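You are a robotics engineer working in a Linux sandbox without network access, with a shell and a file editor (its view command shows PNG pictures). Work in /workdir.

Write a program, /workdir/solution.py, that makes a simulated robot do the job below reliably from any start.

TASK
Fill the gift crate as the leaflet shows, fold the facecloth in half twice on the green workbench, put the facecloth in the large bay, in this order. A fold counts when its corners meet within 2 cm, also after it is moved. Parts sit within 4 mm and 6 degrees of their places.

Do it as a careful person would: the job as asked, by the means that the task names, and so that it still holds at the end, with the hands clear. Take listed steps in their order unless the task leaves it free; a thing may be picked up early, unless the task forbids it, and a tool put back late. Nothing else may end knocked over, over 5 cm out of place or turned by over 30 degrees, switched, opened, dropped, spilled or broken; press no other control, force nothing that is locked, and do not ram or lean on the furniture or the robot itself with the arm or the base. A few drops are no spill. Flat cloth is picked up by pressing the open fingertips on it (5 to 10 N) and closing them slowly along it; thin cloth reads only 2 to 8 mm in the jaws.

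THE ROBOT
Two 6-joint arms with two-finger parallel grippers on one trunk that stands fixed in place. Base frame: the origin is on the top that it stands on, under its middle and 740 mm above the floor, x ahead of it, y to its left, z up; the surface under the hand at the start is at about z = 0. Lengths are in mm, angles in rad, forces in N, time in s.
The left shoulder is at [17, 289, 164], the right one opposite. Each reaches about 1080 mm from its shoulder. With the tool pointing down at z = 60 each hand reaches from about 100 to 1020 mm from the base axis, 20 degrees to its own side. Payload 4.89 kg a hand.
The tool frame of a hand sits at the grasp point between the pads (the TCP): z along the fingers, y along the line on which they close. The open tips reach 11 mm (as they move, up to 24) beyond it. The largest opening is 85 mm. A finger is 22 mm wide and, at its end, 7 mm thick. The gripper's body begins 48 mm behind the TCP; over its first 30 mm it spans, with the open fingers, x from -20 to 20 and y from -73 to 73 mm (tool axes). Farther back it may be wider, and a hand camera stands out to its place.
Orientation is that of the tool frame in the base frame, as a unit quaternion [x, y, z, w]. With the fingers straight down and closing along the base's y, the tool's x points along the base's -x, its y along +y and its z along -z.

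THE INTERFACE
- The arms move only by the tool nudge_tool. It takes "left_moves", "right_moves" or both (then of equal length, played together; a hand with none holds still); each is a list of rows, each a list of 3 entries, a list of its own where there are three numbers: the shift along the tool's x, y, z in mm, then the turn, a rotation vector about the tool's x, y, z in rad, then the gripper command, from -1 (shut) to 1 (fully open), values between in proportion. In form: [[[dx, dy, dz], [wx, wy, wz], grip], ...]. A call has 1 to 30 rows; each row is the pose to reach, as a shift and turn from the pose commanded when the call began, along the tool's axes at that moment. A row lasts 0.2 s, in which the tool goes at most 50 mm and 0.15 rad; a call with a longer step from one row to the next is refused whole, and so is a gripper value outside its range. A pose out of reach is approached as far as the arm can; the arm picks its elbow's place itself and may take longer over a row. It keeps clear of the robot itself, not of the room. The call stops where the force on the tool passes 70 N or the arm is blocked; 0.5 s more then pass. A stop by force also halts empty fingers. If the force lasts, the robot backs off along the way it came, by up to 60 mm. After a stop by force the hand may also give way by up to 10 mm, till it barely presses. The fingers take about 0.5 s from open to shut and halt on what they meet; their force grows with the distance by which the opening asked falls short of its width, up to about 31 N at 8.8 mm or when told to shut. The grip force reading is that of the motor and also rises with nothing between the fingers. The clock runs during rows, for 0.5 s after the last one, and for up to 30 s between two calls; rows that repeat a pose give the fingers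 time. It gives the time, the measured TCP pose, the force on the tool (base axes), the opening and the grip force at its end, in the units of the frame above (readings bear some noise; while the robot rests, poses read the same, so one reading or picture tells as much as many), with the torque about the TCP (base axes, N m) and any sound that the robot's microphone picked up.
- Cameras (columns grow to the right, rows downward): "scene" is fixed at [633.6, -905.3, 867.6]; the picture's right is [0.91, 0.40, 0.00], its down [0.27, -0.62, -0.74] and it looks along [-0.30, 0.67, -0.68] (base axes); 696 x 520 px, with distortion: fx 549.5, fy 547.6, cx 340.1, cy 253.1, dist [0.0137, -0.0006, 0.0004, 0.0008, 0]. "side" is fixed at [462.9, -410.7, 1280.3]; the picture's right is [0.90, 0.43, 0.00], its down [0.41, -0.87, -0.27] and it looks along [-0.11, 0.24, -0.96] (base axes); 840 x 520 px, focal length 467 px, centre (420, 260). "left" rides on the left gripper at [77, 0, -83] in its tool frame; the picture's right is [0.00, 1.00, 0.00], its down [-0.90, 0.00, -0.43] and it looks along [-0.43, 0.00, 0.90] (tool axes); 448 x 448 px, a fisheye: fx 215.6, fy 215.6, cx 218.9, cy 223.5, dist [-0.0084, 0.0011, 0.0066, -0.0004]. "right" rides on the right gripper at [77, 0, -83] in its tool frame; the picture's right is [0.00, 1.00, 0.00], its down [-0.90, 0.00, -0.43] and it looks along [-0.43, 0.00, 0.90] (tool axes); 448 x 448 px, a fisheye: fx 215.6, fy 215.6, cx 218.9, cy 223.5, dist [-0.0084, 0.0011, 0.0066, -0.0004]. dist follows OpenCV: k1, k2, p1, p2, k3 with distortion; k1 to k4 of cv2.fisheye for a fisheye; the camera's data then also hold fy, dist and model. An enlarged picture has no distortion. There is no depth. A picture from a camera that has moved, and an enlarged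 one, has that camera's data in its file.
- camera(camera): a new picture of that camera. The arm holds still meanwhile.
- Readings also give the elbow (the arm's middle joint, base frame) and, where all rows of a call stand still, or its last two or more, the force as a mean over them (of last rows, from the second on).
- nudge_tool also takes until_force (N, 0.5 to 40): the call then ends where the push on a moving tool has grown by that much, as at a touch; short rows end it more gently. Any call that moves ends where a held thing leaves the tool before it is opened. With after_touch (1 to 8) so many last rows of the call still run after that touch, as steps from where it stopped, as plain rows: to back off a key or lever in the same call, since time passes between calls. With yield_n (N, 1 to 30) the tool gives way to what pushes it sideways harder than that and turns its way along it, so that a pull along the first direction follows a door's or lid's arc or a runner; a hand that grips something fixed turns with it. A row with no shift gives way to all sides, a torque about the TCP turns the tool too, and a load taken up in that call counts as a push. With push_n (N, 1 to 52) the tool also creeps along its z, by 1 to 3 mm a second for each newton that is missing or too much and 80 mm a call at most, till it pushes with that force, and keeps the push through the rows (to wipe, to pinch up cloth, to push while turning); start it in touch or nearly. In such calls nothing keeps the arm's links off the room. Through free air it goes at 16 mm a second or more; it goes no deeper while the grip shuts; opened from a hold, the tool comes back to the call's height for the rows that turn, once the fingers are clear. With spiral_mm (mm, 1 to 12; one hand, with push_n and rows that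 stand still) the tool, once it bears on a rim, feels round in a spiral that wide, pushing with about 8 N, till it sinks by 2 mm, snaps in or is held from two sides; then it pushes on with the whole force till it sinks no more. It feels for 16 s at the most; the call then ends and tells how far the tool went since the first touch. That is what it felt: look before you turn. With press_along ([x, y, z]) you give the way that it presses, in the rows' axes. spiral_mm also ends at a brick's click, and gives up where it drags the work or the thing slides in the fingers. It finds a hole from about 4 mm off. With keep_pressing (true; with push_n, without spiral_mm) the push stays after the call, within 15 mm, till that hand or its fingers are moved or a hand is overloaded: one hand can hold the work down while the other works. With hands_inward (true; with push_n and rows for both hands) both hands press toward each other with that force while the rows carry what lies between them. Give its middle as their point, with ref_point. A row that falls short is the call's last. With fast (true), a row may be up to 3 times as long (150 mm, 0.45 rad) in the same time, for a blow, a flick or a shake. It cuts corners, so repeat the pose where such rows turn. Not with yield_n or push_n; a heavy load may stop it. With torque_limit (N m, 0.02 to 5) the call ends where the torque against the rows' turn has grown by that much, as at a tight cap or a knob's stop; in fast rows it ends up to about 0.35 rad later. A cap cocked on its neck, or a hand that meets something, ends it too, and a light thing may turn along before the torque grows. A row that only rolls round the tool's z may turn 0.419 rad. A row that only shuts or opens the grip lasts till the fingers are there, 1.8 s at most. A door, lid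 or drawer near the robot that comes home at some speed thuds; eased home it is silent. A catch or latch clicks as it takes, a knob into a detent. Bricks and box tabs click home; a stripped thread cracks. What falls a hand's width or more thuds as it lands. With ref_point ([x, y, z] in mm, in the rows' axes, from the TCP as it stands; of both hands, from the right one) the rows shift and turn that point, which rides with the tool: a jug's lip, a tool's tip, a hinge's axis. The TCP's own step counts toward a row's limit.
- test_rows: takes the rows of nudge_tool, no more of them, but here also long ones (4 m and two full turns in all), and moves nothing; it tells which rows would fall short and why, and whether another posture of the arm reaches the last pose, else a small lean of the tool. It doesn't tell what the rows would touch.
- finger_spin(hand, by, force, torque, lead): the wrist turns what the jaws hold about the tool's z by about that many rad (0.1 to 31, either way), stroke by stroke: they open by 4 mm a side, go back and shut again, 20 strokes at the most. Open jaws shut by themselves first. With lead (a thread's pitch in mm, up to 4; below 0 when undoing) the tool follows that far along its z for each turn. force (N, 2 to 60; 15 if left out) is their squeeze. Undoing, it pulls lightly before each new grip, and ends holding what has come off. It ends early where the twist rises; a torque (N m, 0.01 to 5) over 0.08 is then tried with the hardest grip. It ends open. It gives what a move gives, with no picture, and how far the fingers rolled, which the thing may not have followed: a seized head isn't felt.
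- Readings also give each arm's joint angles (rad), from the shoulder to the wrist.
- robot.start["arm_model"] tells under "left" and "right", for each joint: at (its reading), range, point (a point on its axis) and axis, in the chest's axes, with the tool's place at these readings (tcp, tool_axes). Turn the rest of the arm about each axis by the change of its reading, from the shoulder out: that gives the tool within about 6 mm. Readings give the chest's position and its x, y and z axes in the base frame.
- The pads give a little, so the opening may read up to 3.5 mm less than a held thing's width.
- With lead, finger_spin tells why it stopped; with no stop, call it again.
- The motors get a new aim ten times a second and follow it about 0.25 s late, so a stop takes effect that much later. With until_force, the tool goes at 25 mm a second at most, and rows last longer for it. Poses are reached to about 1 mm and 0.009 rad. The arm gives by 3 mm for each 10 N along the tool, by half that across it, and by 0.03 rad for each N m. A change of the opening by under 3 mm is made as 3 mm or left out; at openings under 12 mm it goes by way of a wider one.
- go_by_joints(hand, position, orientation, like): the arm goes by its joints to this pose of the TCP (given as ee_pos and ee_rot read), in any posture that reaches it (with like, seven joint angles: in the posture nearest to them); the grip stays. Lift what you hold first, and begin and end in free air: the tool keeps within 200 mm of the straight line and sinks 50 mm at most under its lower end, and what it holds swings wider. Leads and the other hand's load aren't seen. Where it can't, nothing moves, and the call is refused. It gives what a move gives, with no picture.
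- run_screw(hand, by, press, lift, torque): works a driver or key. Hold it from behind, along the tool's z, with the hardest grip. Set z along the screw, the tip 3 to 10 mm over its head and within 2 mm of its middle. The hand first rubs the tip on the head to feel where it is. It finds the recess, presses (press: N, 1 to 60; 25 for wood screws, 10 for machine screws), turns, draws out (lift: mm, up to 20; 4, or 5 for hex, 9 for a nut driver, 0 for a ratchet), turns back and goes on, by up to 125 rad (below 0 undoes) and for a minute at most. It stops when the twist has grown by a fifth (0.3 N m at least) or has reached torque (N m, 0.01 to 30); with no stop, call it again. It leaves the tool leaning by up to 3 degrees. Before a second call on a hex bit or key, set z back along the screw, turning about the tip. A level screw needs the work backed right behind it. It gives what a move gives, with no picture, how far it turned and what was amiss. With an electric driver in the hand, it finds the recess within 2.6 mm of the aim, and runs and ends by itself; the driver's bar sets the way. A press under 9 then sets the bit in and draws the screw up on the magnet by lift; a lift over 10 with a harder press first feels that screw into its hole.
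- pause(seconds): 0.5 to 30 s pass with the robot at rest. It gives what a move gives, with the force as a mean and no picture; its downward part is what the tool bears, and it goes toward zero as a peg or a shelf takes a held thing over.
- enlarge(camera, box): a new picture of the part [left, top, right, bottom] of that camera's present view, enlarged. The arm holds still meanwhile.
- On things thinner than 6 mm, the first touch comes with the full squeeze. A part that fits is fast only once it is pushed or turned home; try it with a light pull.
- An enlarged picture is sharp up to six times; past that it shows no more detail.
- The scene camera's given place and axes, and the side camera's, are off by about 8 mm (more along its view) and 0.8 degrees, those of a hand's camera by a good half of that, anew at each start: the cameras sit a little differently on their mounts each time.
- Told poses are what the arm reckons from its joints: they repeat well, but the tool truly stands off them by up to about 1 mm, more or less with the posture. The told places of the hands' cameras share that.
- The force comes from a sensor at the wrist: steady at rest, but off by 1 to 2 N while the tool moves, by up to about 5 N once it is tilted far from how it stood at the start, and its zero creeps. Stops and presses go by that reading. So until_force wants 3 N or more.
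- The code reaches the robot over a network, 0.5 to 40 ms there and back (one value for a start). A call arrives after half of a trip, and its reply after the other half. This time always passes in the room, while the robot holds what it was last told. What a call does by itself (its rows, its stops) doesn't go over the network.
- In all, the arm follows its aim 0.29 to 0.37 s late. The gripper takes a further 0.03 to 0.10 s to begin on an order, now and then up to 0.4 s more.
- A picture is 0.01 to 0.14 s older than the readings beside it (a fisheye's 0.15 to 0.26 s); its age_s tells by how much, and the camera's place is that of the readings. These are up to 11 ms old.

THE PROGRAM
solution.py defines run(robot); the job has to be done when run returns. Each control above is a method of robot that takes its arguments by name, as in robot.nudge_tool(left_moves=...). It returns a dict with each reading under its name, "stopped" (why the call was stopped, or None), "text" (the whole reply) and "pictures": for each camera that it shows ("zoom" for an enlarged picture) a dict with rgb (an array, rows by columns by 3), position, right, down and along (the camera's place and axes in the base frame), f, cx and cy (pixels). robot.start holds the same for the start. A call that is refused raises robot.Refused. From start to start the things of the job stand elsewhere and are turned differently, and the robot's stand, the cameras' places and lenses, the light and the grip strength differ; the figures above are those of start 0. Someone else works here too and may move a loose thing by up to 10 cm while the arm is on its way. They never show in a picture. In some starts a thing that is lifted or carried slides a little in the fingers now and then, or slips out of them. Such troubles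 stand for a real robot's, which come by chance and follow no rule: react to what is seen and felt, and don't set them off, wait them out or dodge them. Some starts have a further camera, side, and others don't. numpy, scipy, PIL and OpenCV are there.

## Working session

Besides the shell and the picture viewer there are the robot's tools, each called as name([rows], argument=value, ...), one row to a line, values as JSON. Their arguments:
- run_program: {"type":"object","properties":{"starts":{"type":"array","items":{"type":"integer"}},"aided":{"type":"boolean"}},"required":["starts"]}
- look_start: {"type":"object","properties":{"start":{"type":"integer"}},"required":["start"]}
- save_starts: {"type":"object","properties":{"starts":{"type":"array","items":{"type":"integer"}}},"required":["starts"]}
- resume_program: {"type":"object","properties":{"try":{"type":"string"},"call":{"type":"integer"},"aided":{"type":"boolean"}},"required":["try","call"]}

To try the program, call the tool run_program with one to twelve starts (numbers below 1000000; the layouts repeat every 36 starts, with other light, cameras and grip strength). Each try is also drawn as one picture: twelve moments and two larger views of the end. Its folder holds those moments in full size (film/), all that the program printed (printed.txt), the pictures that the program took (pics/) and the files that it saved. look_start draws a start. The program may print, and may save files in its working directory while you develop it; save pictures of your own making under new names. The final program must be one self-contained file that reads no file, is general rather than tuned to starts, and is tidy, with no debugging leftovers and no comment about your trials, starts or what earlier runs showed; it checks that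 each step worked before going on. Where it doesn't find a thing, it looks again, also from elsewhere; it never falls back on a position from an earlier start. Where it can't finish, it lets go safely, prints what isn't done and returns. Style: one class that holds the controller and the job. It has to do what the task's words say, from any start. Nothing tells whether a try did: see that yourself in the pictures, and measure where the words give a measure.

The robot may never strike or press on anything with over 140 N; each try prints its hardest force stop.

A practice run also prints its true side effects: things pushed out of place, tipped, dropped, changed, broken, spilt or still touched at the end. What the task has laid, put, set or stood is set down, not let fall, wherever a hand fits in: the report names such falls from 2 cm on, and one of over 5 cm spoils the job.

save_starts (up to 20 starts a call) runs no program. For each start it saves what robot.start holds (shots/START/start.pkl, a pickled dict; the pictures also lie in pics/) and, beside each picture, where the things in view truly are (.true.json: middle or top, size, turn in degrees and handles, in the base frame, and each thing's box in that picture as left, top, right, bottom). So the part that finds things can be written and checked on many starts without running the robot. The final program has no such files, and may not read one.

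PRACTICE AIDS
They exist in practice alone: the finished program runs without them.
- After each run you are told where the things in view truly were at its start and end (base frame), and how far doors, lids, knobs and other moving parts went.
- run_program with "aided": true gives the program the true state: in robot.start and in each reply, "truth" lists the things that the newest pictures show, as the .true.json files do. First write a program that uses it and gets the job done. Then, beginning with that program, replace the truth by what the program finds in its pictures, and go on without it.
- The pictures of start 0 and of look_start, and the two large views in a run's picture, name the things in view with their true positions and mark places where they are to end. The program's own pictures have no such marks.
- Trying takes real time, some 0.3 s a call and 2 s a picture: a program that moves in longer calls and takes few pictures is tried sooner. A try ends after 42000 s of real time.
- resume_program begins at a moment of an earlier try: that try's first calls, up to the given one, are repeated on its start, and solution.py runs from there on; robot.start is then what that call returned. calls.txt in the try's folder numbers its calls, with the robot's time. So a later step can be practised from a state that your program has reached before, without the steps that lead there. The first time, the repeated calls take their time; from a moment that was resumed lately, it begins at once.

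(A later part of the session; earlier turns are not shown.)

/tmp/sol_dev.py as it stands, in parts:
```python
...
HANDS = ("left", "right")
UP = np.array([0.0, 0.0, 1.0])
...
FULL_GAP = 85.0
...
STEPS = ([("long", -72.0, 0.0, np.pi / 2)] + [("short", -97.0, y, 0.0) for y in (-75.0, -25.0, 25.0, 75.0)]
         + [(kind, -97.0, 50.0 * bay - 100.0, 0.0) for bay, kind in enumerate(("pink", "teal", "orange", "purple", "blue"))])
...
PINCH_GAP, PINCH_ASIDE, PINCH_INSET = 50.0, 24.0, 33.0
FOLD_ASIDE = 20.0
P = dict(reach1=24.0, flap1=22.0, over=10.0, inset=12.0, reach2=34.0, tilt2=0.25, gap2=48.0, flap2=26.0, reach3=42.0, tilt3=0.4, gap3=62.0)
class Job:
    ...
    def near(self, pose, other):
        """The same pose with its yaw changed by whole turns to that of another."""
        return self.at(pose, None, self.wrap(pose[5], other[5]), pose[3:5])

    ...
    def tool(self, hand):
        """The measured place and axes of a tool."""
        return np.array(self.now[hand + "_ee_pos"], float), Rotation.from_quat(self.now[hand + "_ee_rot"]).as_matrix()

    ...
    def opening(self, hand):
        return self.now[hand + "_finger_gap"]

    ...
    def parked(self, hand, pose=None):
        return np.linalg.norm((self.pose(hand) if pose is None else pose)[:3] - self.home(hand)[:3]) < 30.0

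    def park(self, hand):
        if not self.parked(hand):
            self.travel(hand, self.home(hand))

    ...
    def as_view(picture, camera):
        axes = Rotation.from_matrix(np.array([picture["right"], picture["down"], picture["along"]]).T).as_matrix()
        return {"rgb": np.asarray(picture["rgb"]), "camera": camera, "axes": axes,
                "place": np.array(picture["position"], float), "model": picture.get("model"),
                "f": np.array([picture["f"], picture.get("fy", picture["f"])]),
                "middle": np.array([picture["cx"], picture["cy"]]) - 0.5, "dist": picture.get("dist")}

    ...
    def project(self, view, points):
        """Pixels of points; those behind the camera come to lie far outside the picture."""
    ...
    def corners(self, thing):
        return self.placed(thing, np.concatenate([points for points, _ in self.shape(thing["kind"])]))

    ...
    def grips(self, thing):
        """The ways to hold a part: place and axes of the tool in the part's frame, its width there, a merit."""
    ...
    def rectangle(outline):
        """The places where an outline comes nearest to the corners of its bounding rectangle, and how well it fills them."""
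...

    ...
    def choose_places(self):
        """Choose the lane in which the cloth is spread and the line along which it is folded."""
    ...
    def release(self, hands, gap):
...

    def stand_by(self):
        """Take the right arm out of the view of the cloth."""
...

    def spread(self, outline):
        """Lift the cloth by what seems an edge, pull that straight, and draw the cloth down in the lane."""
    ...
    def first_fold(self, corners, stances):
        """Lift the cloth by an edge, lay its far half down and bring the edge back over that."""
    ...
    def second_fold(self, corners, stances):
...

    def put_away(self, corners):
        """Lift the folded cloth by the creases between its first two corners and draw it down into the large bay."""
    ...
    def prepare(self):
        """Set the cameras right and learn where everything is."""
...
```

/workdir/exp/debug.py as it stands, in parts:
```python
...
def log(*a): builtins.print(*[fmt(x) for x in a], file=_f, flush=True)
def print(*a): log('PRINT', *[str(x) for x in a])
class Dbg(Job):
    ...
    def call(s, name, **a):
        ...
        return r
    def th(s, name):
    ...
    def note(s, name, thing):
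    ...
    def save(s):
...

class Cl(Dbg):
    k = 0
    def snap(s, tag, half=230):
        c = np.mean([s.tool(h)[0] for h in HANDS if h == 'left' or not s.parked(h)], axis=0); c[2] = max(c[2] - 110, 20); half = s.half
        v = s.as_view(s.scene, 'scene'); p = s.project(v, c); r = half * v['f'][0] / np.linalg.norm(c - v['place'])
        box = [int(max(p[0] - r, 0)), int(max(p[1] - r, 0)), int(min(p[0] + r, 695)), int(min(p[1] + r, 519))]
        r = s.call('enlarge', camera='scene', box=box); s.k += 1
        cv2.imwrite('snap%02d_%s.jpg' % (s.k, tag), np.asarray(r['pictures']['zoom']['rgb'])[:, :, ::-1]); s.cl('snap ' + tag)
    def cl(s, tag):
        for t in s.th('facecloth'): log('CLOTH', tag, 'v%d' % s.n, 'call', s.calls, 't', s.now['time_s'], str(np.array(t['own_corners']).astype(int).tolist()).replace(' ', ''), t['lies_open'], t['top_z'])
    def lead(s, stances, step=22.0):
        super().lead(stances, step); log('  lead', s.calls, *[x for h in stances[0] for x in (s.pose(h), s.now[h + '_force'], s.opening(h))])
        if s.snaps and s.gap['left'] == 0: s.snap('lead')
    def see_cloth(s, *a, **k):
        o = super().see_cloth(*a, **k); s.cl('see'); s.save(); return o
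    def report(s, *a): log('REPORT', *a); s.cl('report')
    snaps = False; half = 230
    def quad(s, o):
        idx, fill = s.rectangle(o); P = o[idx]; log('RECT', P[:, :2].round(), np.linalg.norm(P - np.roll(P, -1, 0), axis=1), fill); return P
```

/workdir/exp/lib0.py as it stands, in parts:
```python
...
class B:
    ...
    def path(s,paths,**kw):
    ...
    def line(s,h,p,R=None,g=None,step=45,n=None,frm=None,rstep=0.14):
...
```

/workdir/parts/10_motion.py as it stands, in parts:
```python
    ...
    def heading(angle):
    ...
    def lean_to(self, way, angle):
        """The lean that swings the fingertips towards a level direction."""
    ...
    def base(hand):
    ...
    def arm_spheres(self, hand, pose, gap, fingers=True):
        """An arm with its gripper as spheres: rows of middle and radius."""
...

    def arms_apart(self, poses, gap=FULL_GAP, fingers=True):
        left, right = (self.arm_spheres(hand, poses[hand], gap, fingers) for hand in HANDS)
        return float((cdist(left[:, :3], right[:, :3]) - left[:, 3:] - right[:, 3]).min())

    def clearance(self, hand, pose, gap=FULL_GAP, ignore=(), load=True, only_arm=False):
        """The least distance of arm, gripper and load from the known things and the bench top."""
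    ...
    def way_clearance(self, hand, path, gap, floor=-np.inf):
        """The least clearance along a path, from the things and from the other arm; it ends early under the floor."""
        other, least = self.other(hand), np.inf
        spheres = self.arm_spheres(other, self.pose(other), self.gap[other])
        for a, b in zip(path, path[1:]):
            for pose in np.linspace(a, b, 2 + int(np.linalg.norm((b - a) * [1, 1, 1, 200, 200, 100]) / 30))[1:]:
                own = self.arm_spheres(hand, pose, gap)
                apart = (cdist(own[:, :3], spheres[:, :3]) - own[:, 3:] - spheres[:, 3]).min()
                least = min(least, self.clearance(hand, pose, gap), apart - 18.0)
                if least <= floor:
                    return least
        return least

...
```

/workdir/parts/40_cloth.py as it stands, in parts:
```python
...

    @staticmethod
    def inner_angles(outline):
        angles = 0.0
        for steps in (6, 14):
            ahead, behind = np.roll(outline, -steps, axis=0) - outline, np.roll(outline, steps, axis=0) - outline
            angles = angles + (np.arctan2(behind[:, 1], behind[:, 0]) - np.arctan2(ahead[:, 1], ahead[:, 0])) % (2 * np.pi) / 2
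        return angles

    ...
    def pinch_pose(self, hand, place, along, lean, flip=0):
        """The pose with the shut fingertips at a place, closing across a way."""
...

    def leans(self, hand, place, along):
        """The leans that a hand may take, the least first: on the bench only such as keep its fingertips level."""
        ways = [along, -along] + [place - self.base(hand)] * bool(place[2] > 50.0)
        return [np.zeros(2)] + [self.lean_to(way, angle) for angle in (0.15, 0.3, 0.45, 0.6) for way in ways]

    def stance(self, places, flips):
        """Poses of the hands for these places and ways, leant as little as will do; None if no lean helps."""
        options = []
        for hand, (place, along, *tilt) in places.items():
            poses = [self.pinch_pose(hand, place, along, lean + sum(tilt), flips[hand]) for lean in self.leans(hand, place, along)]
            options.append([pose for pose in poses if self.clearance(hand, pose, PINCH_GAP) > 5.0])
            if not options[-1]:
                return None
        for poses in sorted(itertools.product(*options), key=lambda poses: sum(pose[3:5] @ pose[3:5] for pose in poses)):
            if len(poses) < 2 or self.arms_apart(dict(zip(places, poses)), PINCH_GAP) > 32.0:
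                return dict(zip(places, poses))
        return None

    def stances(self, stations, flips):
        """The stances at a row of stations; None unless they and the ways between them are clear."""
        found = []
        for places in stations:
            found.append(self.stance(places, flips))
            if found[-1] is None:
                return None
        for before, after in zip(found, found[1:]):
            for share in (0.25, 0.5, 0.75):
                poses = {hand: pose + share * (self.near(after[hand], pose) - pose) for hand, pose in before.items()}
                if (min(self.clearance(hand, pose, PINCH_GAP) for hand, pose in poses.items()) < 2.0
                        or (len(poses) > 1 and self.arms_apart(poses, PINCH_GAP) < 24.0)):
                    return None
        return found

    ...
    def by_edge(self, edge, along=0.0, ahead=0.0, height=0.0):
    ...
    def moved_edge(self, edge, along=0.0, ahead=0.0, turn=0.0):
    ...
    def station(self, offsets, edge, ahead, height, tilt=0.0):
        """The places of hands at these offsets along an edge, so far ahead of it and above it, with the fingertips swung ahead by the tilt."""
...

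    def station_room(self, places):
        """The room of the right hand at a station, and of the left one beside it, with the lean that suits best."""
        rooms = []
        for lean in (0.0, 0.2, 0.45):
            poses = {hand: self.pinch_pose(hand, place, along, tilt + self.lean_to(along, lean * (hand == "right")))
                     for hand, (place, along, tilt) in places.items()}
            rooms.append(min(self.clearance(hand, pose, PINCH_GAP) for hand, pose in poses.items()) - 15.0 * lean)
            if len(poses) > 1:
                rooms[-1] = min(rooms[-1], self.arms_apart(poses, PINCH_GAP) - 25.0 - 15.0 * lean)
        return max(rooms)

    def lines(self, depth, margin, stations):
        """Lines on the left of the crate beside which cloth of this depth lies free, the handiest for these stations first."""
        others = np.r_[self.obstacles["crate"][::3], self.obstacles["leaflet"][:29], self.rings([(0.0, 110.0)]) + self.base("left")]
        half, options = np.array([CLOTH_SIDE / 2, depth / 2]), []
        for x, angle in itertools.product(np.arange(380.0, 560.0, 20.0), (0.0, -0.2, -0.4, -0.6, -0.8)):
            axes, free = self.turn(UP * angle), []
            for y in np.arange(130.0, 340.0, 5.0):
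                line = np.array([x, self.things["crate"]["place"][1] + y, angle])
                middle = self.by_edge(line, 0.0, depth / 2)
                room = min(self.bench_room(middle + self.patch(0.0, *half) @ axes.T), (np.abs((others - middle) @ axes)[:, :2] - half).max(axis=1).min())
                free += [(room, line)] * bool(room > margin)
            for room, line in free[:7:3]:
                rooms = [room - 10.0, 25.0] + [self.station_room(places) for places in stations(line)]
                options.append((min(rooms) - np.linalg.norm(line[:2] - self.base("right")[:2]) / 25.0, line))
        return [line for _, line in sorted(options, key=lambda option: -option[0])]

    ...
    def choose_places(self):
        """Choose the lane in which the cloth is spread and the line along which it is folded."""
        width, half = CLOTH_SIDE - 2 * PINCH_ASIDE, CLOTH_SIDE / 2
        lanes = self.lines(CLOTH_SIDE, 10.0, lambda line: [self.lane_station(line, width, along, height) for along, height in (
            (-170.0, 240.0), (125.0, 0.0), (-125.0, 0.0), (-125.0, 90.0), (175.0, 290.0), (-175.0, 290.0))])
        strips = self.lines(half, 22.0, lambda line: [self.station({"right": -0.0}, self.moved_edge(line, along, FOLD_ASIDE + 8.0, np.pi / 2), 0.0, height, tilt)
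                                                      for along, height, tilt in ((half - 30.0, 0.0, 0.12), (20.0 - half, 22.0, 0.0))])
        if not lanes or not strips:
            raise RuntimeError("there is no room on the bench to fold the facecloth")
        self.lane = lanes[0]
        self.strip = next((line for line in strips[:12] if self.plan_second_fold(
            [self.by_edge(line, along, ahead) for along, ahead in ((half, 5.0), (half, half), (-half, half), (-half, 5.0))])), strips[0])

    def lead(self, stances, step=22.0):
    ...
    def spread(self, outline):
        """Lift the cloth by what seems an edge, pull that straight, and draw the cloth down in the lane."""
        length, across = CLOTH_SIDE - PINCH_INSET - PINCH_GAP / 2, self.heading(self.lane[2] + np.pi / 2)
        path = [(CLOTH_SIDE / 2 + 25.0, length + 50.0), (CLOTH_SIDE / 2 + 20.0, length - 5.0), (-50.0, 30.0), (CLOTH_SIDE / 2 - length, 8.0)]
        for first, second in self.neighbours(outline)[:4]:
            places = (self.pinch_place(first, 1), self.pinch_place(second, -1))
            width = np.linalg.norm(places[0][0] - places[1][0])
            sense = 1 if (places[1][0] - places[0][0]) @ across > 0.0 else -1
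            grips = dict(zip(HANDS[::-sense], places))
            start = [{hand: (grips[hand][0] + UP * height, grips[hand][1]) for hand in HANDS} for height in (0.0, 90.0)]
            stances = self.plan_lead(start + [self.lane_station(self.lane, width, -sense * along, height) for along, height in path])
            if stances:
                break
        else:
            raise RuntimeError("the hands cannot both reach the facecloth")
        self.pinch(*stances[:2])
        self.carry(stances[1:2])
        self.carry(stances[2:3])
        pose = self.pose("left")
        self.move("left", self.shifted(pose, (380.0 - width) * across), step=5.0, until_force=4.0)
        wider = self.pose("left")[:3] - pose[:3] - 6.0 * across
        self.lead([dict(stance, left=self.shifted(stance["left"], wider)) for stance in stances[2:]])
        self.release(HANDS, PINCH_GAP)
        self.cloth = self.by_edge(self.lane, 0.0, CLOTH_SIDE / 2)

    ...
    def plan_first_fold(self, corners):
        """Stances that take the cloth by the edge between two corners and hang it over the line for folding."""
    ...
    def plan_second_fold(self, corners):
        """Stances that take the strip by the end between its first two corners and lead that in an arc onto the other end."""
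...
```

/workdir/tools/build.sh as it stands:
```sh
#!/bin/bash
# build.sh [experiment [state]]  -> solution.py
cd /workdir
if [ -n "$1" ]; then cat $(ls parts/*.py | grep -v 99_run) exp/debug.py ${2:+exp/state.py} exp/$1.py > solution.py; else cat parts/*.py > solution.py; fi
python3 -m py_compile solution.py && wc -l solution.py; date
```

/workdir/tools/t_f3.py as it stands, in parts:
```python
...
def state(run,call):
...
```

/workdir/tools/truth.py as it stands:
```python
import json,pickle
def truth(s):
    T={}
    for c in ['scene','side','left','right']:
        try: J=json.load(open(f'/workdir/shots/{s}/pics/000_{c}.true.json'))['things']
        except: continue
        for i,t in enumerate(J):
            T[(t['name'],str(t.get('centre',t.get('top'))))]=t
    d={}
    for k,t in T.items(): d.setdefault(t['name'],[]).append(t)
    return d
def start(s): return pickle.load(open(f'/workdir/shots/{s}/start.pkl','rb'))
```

```bash
cd /workdir && python3 - <<'E'
import re
src=open('parts/40_cloth.py').read()
a=src.index('    def leans(self, hand, place, along):'); b=src.index('    def stances(self, stations, flips):')
src=src[:a]+'''    def leans(self, hand, place, along):
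        """The leans that a hand may take: to pinch only such as keep its fingertips level."""
        leans = [np.zeros(2)] + [self.lean_to(along, angle) for angle in (0.15, -0.15, 0.3, -0.3, 0.45, -0.45, 0.6, -0.6)]
        if place[2] > 50.0:
            leans += [self.lean_to(place - self.base(hand), angle) for angle in (0.15, 0.3, 0.45, 0.6)]
        if place[2] > 0.0:
            leans += [lean + self.lean_to(np.cross(UP, along), tilt) for lean in leans[:7] for tilt in (0.25, -0.25)]
        return leans

    def stance(self, places, flips):
        """Poses of the hands for these places, ways and tilts, leant as little as will do; None if no lean helps."""
        options = [[(lean @ lean, hand, self.pinch_pose(hand, place, along, lean + tilt, flips[hand]), {}) for lean in self.leans(hand, place, along)]
                   for hand, (place, along, tilt) in places.items()]
        for choice in sorted(itertools.product(*options), key=lambda choice: sum(option[0] for option in choice)):
            for _, hand, pose, known in choice:
                if not known:
                    known.update(clear=self.clearance(hand, pose, PINCH_GAP - 8.0) > 5.0, arm=self.arm_spheres(hand, pose, PINCH_GAP))
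            if all(option[3]["clear"] for option in choice) and (len(choice) < 2 or self.spheres_apart(choice[0][3]["arm"], choice[1][3]["arm"]) > 32.0):
                return {hand: pose for _, hand, pose, _ in choice}
        return None

'''+src[b:]
src=src.replace("min(self.clearance(hand, pose, PINCH_GAP) for hand, pose in poses.items()) < 2.0","min(self.clearance(hand, pose, PINCH_GAP - 8.0) for hand, pose in poses.items()) < 2.0")
src=src.replace("(grips[hand][0] + UP * height, grips[hand][1])","(grips[hand][0] + UP * height, grips[hand][1], np.zeros(2))")
a=src.index('    def station_room(self, places):'); b=src.index('    def lines(self')
src=src[:a]+'''    def station_room(self, places):
        """The room of both arms at a station, with the leans that suit best."""
        options = []
        for hand, (place, along, tilt) in places.items():
            poses = {lean: self.pinch_pose(hand, place, along, tilt + self.lean_to(along, lean)) for lean in (0.0, 0.2, 0.45)}
            options.append([(self.clearance(hand, pose, PINCH_GAP), lean, self.arm_spheres(hand, pose, PINCH_GAP)) for lean, pose in poses.items()])
        return max(min(left[0], right[0], self.spheres_apart(left[2], right[2]) - 25.0) - 10.0 * (left[1] + right[1])
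                   if min(left[0], right[0]) > -50.0 else -100.0 for left, right in itertools.product(*options))

'''+src[b:]
src=src.replace('''        strips = self.lines(half, 22.0, lambda line: [self.station({"right": -0.0}, self.moved_edge(line, along, FOLD_ASIDE + 8.0, np.pi / 2), 0.0, height, tilt)
                                                      for along, height, tilt in ((half - 30.0, 0.0, 0.12), (20.0 - half, 22.0, 0.0))])
''','''        strips = self.lines(half, 24.0, lambda line: [self.station({"left": 50.0, "right": -50.0}, self.moved_edge(line, along, half / 2, np.pi / 2), 0.0, height, tilt)
                                                      for along, height, tilt in ((half - 30.0, 0.0, 0.12), (20.0 - half, 22.0, 0.0))])
''')
src=src.replace('''        self.strip = next((line for line in strips[:12] if self.plan_second_fold(
            [self.by_edge(line, along, ahead) for along, ahead in ((half, 5.0), (half, half), (-half, half), (-half, 5.0))])), strips[0])
''','''        for off, line in itertools.product(((-8.0, 18.0), (5.0,)), strips[:10]):
            self.strip, corners = line, np.array([self.by_edge(line, *corner) for corner in ((half, 0.0), (half, half), (-half, half), (-half, 0.0))])
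            if all(self.plan_second_fold(corners + ahead * self.heading(line[2] + np.pi / 2)) for ahead in off) and self.plan_first_fold(corners[[3, 0]]):
                return
        self.strip = strips[0]
''')
src=src.replace('''                rooms = [room - 10.0, 25.0] + [self.station_room(places) for places in stations(line)]
                options.append((min(rooms) - np.linalg.norm(line[:2] - self.base("right")[:2]) / 25.0, line))
''','''                room = min(room - 10.0, 25.0)
                for places in stations(line):
                    room = min(room, self.station_room(places)) if room > -15.0 else room
                options.append((room - np.linalg.norm(line[:2] - self.base("right")[:2]) / 40.0, line))
''')
open('parts/40_cloth.py','w').write(src)
m=open('parts/10_motion.py').read()
m=m.replace('''    def arms_apart(self, poses, gap=FULL_GAP, fingers=True):
        left, right = (self.arm_spheres(hand, poses[hand], gap, fingers) for hand in HANDS)
        return float((cdist(left[:, :3], right[:, :3]) - left[:, 3:] - right[:, 3]).min())
''','''    @staticmethod
    def spheres_apart(first, second):
        return float((cdist(first[:, :3], second[:, :3]) - first[:, 3:] - second[:, 3]).min())

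    def arms_apart(self, poses, gap=FULL_GAP, fingers=True):
        return self.spheres_apart(*(self.arm_spheres(hand, poses[hand], gap, fingers) for hand in HANDS))
''').replace('''                own = self.arm_spheres(hand, pose, gap)
                apart = (cdist(own[:, :3], spheres[:, :3]) - own[:, 3:] - spheres[:, 3]).min()
''','''                apart = self.spheres_apart(self.arm_spheres(hand, pose, gap), spheres)
''')
open('parts/10_motion.py','w').write(m)
E
cd tools; cat t_plan.py | head -14; cat > lanes.sh <<'E'
#!/bin/bash
cd /workdir/tools; export OMP_NUM_THREADS=1 OPENBLAS_NUM_THREADS=1
python3 ${1:-t_lane.py} $(seq 0 17) > /tmp/a.txt 2>&1 & python3 ${1:-t_lane.py} $(seq 18 35) > /tmp/b.txt 2>&1; wait; cat /tmp/a.txt /tmp/b.txt | sed 's/  */ /g; s/np.float64//g; s/[(),]//g'
E
chmod +x lanes.sh; ./lanes.sh
```

```text
from dev import *
import time
def scene(s):
    j=job(s); T=truth(s)
    for k in (s%36,s%36+36):
        if k<40:
            for n,l in truth(k).items(): 
                if len(l)>len(T.get(n,[])): T[n]=l
    for n,l in T.items():
        for i,t in enumerate(l):
            if n.split()[0] in ('facecloth','green','large','board'): continue
            th=tthing(j,t)
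            if th['kind'] in S.BOTTLES and t['tilt']>45: th['axes']=j.turn([0,0,np.radians(t['yaw'])])@j.turn([np.pi/2,0,0])
            j.note(th['kind'] if th['kind'] in('crate','leaflet') else f"{th['kind']} {i}",th)
0 [420. 170. -0.4] [420. 215. -0.6] spread [1 1] f1 [1 1 1] f2 [0.29 0.29 0.29 0.29] 8
1 [440. 241. -0.4] [420. 246. -0.4] spread [1 1] f1 [1 1 1] f2 [0.29 0.29 0.39 0.39] 10
2 [420. 179. -0.4] [400. 184. -0.4] spread [1 1] f1 [1 1 1] f2 [0.19 0.19 0.19 0.19] 9
3 [380. 181. -0.8] [440. 181. -0.8] spread [1 1] f1 [1 1 1] f2 [0.25 0.25 0.29 0.29] 12
4 [460. 273. -0.4] [460. 293. -0.4] spread [1 1] f1 [1 1 1] f2 [0.39 0.39 0.51 0.47] 11
8 [440. 164. -0.2] [420. 199. -0.4] spread [1 1] f1 [1 1 1] f2 [0.29 0.29 0.29 0.29] 13
9 [440. 207. -0.2] [420. 212. -0.2] spread [1 1] f1 [1 1 1] f2 [0.29 0.29 0.29 0.29] 8
10 [440. 241. -0.6] [400. 266. -0.8] spread [1 0] f1 [1 0 1] f2 [None 0.25 0.19 0.19] 14
11 [400. 117. -0.2] [400. 117. -0.2] spread [1 1] f1 [1 1 1] f2 [0.29 0.29 0.29 0.29] 9
12 [420. 168. -0.2] [420. 228. -0.6] spread [1 1] f1 [1 1 1] f2 [0.29 0.29 0.29 0.29] 8
14 [420. 164. -0.2] [420. 224. -0.6] spread [1 1] f1 [1 1 1] f2 [0.29 0.29 0.29 0.29] 8
15 [460. 221. -0.2] [440. 221. -0.2] spread [1 1] f1 [1 1 1] f2 [0.29 0.29 0.29 0.29] 10
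16 [460. 178. -0.2] [480. 278. -0.8] spread [1 1] f1 [1 1 1] f2 [0.29 0.29 0.29 0.29] 10
17 [420. 93. -0.4] [420. 93. -0.4] spread [1 1] f1 [1 1 1] f2 [0.29 0.29 0.29 0.29] 11
18 [480. 217. -0.2] [460. 217. -0.2] spread [1 1] f1 [1 1 1] f2 [0.29 0.29 0.29 0.29] 11
19 [480. 208. -0.2] [480. 208. -0.2] spread [1 1] f1 [1 1 1] f2 [0.29 0.29 0.29 0.29] 12
22 [400. 200. -0.6] [420. 175. -0.4] spread [1 1] f1 [1 1 1] f2 [0.29 0.29 0.29 0.29] 12
23 [460. 225. -0.2] [420. 230. -0.2] spread [1 1] f1 [1 1 1] f2 [0.29 0.39 0.39 0.51] 8
24 [480. 160. 0.] [480. 160. 0.] spread [1 1] f1 [1 1 1] f2 [0.29 0.29 0.29 0.29] 13
25 [420. 156. -0.2] [420. 231. -0.6] spread [1 1] f1 [1 1 1] f2 [0.29 0.29 0.29 0.29] 9
26 [400. 165. -0.6] [480. 145. -0.4] spread [1 1] f1 [1 1 1] f2 [0.29 0.29 0.29 0.29] 11
28 [460. 220. -0.4] [440. 225. -0.4] spread [1 1] f1 [1 1 1] f2 [0.29 0.29 0.29 0.29] 11
29 [440. 112. -0.2] [420. 112. -0.2] spread [1 1] f1 [1 1 1] f2 [0.29 0.29 0.29 0.29] 12
30 [400. 120. -0.4] [400. 140. -0.4] spread [1 1] f1 [1 1 1] f2 [0.29 0.29 0.29 0.29] 9
31 [440. 226. -0.4] [440. 231. -0.4] spread [1 1] f1 [1 1 1] f2 [0.29 0.39 0.51 0.32] 10
33 [440. 120. -0.2] [440. 120. -0.2] spread [1 1] f1 [1 1 1] f2 [0.29 0.29 0.29 0.29] 12
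34 [480. 184. -0.2] [480. 184. -0.2] spread [1 1] f1 [1 1 1] f2 [0.29 0.29 0.29 0.29] 11
35 [460. 201. -0.2] [440. 201. -0.2] spread [1 1] f1 [1 1 1] f2 [0.29 0.29 0.29 0.29] 10
```

```bash
cd /workdir && python3 - <<'E'
d=open('exp/debug.py').read()
d=d[:d.index('class Cl(Dbg):')]+'''class Cl(Dbg):
    k = 0
    def snap(s, tag, half=230):
        if not s.snaps: return
        c = np.mean([s.tool(h)[0] for h in HANDS if h == 'left' or not s.parked(h)], axis=0); c[2] = max(c[2] - 110, 20); half = s.half
        v = s.as_view(s.scene, 'scene'); p = s.project(v, c); r = half * v['f'][0] / np.linalg.norm(c - v['place'])
        box = [int(max(p[0] - r, 0)), int(max(p[1] - r, 0)), int(min(p[0] + r, 695)), int(min(p[1] + r, 519))]
        r = s.call('enlarge', camera='scene', box=box); s.k += 1
        cv2.imwrite('snap%02d_%s.jpg' % (s.k, tag), np.asarray(r['pictures']['zoom']['rgb'])[:, :, ::-1]); s.cl('snap ' + tag)
    def cl(s, tag):
        for t in s.th('facecloth'): log('CLOTH', tag, 'v%d' % s.n, 'call', s.calls, 't', s.now['time_s'], str(np.array(t['own_corners']).astype(int).tolist()).replace(' ', ''), t['lies_open'], t['top_z'])
        for t in s.th('leaflet'):
            if getattr(s, 'leaf', t['centre']) != t['centre']: log('LEAFLET MOVED', s.leaf, t['centre'])
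            s.leaf = t['centre']
    def lead(s, stances, step=22.0):
        super().lead(stances, step); log('  lead', s.calls, *[x for h in stances[0] for x in (s.pose(h), s.now[h + '_force'], s.opening(h))])
        if s.gap['left'] == 0: s.snap('lead')
    def see_cloth(s, *a, **k):
        o = super().see_cloth(*a, **k); s.cl('see'); s.save(); return o
    def report(s, *a): log('REPORT', *a); s.cl('report')
    snaps = False; half = 230
    def quad(s, o):
        idx, fill = s.rectangle(o); P = o[idx]; s.area = cv2.contourArea(o[:, :2].astype(np.float32)) / 9e4; s.filled = fill
        log('RECT', P[:, :2].round(), np.linalg.norm(P - np.roll(P, -1, 0), axis=1), fill, s.area); return P
    def towards(s, Q, way): return np.roll(Q, -np.argmax([(Q[i] + Q[(i + 1) % 4]) @ way for i in range(4)]), 0)
    def begin(s, robot):
        s.scene = dict(robot.start['pictures']['scene'], rgb=np.zeros((2, 2, 3), np.uint8))
        s.prepare(); s.seated = list(STEPS); s.note('crate', s.things['crate']); s.park('right'); s.choose_places(); log('LANE', s.lane, s.strip)
    def flatten(s):
        s.half = 260
        for n in range(5):
            s.stand_by(); o = s.see_cloth(); Q = s.quad(o)
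            if s.area > 0.93 and s.filled > 0.92: log('STAGE flat'); return o, Q
            log('STAGE spread')
            try: s.spread(o)
            except RuntimeError as e:
                log('PRINT', str(e)); s.release([h for h in HANDS if s.gap[h] == 0], 50) if 0 in s.gap.values() else None
        raise RuntimeError('not flat')
    def fold1(s, Q):
        s.half = 220
        for k in sorted(range(4), key=lambda k: -np.linalg.norm(Q[k] - Q[(k + 1) % 4])):
            R = np.roll(Q, -k, 0); st = s.plan_first_fold(R)
            if st: log('STAGE fold1', R[:2]); s.first_fold(R, st); break
        else: raise RuntimeError('no plan for fold 1')
        s.stand_by(); log('STAGE strip'); return s.quad(s.see_cloth(200, 8))
    def fold2(s, Q):
        s.half = 150
        R = s.towards(Q, s.heading(s.strip[2])); st = s.plan_second_fold(R)
        if not st: raise RuntimeError('no plan for fold 2')
        s.second_fold(R, st); s.stand_by(); log('STAGE packet'); return s.quad(s.see_cloth(130, 15))
    def away(s, Q):
        s.half = 130
        s.put_away(s.towards(Q, s.heading(s.strip[2] + np.pi / 2))); log('STAGE bay'); return s.quad(s.see_cloth(130, 20))
'''
open('exp/debug.py','w').write(d)
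E
cat > exp/c11.py <<'E'

def run(robot):
    s = Cl(robot)
    try:
        s.begin(robot); key = tuple(s.things['crate']['place'][:2]); P.update(min(VARIANTS, key=lambda v: np.hypot(v[0] - key[0], v[1] - key[1]))[2]); log('PARAM', str(P))
        o, Q = s.flatten(); s.snaps = True
        s.away(s.fold2(s.fold1(Q)))
    except Exception: log(traceback.format_exc())
    log('END', s.calls, s.now['time_s'])
E
cat > tools/var.py <<'E'
# var.py "start:k=v,k=v" ...  -> exp/state.py
import sys; sys.path.insert(0,'/workdir/tools')
from truth import truth
V=[]
for a in sys.argv[1:]:
    s,_,kv=a.partition(':'); c=truth(int(s)%36)['pine gift crate'][0]['centre']
    V.append((c[0],c[1],{k:float(v) for k,v in (x.split('=') for x in kv.split(',') if x)}))
open('/workdir/exp/state.py','w').write('\nVARIANTS = %r\n'%V)
E
cat > tools/sum.py <<'E'
# sum.py runprefix : terse cloth summary
import sys,re,json,glob,itertools,numpy as np
for run in sorted(glob.glob('/workdir/runs/%s*'%sys.argv[1]),key=lambda r:int(r.split('start')[1].split('_')[0])):
    out=[run.split('start')[1]+':']; stage=None; a=float(sys.argv[2]) if len(sys.argv)>2 else 0; L=open(run+'/log.txt').read().split('\n'); order=None; areas=[]
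    for i,l in enumerate(L):
        if l.startswith('LANE'): a=json.loads(re.findall(r'\[.*?\]',l)[1])[2]
        if l.startswith('STAGE'): stage=l.split()[1]
        if l.startswith('RECT') and stage in (None,'spread','flat'): out.append(l.split()[-1])
        if l.startswith('PRINT') or 'Error' in l and not l.startswith(' ') or 'MOVED' in l or l.startswith('SOUND'): out.append('!'+l[:70])
        if l.startswith('END'): out.append('t'+l.split()[2])
        if l.startswith('CLOTH see') and stage in ('strip','packet','bay'):
            K=np.array(json.loads(re.search(r'\[\[.*\]\]',l).group(0)),float); al=np.array([np.cos(a),np.sin(a),0]); ac=np.array([-np.sin(a),np.cos(a),0])
            if stage=='bay': al,ac=np.array([1.,0,0]),np.array([0,1.,0])
            r=L[i+1] if L[i+1].startswith('RECT') else ''; sides=re.findall(r'\[[^\[\]]*\]',r)[-1:] ; sides=' '.join('%d'%x for x in json.loads(sides[0])) if sides else ''
            if stage=='strip':
                o=np.argsort(K@al); n=sorted(o[:2],key=lambda k:K[k,2]); f=sorted(o[2:],key=lambda k:K[k,2]); order=[n[0],n[1],f[1],f[0]]
                d=[K[n[1]]-K[n[0]],K[f[1]]-K[f[0]]]
                out.append('\n   strip near(%d,%d) far(%d,%d) [%s]'%(-d[0]@al,-d[0]@ac,-d[1]@al,-d[1]@ac,sides))
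            else:
                o=order if order is not None else np.argsort(K[:,2]); D=K[o]-K[o[0]]
                out.append('| %s %s MAX %d [%s]'%(stage,' '.join('(%d,%d)'%(-d@al,-d@ac) for d in D[1:]),max(np.hypot(*(p-q)[:2]) for p,q in itertools.combinations(K,2)),sides))
    print(*out)
E
python3 tools/var.py 0 1 2:over=12,inset=16 3:over=6,inset=8 8:reach2=28,gap2=40,tilt2=0.12 9:reach2=28,gap2=40,tilt2=0.12 11:reach2=40,gap2=56,tilt2=0.4 12:reach2=40,gap2=56,tilt2=0.4,tilt3=0.55 ; tools/build.sh c11 state
```

```text
1971 solution.py
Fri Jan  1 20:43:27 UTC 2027
```

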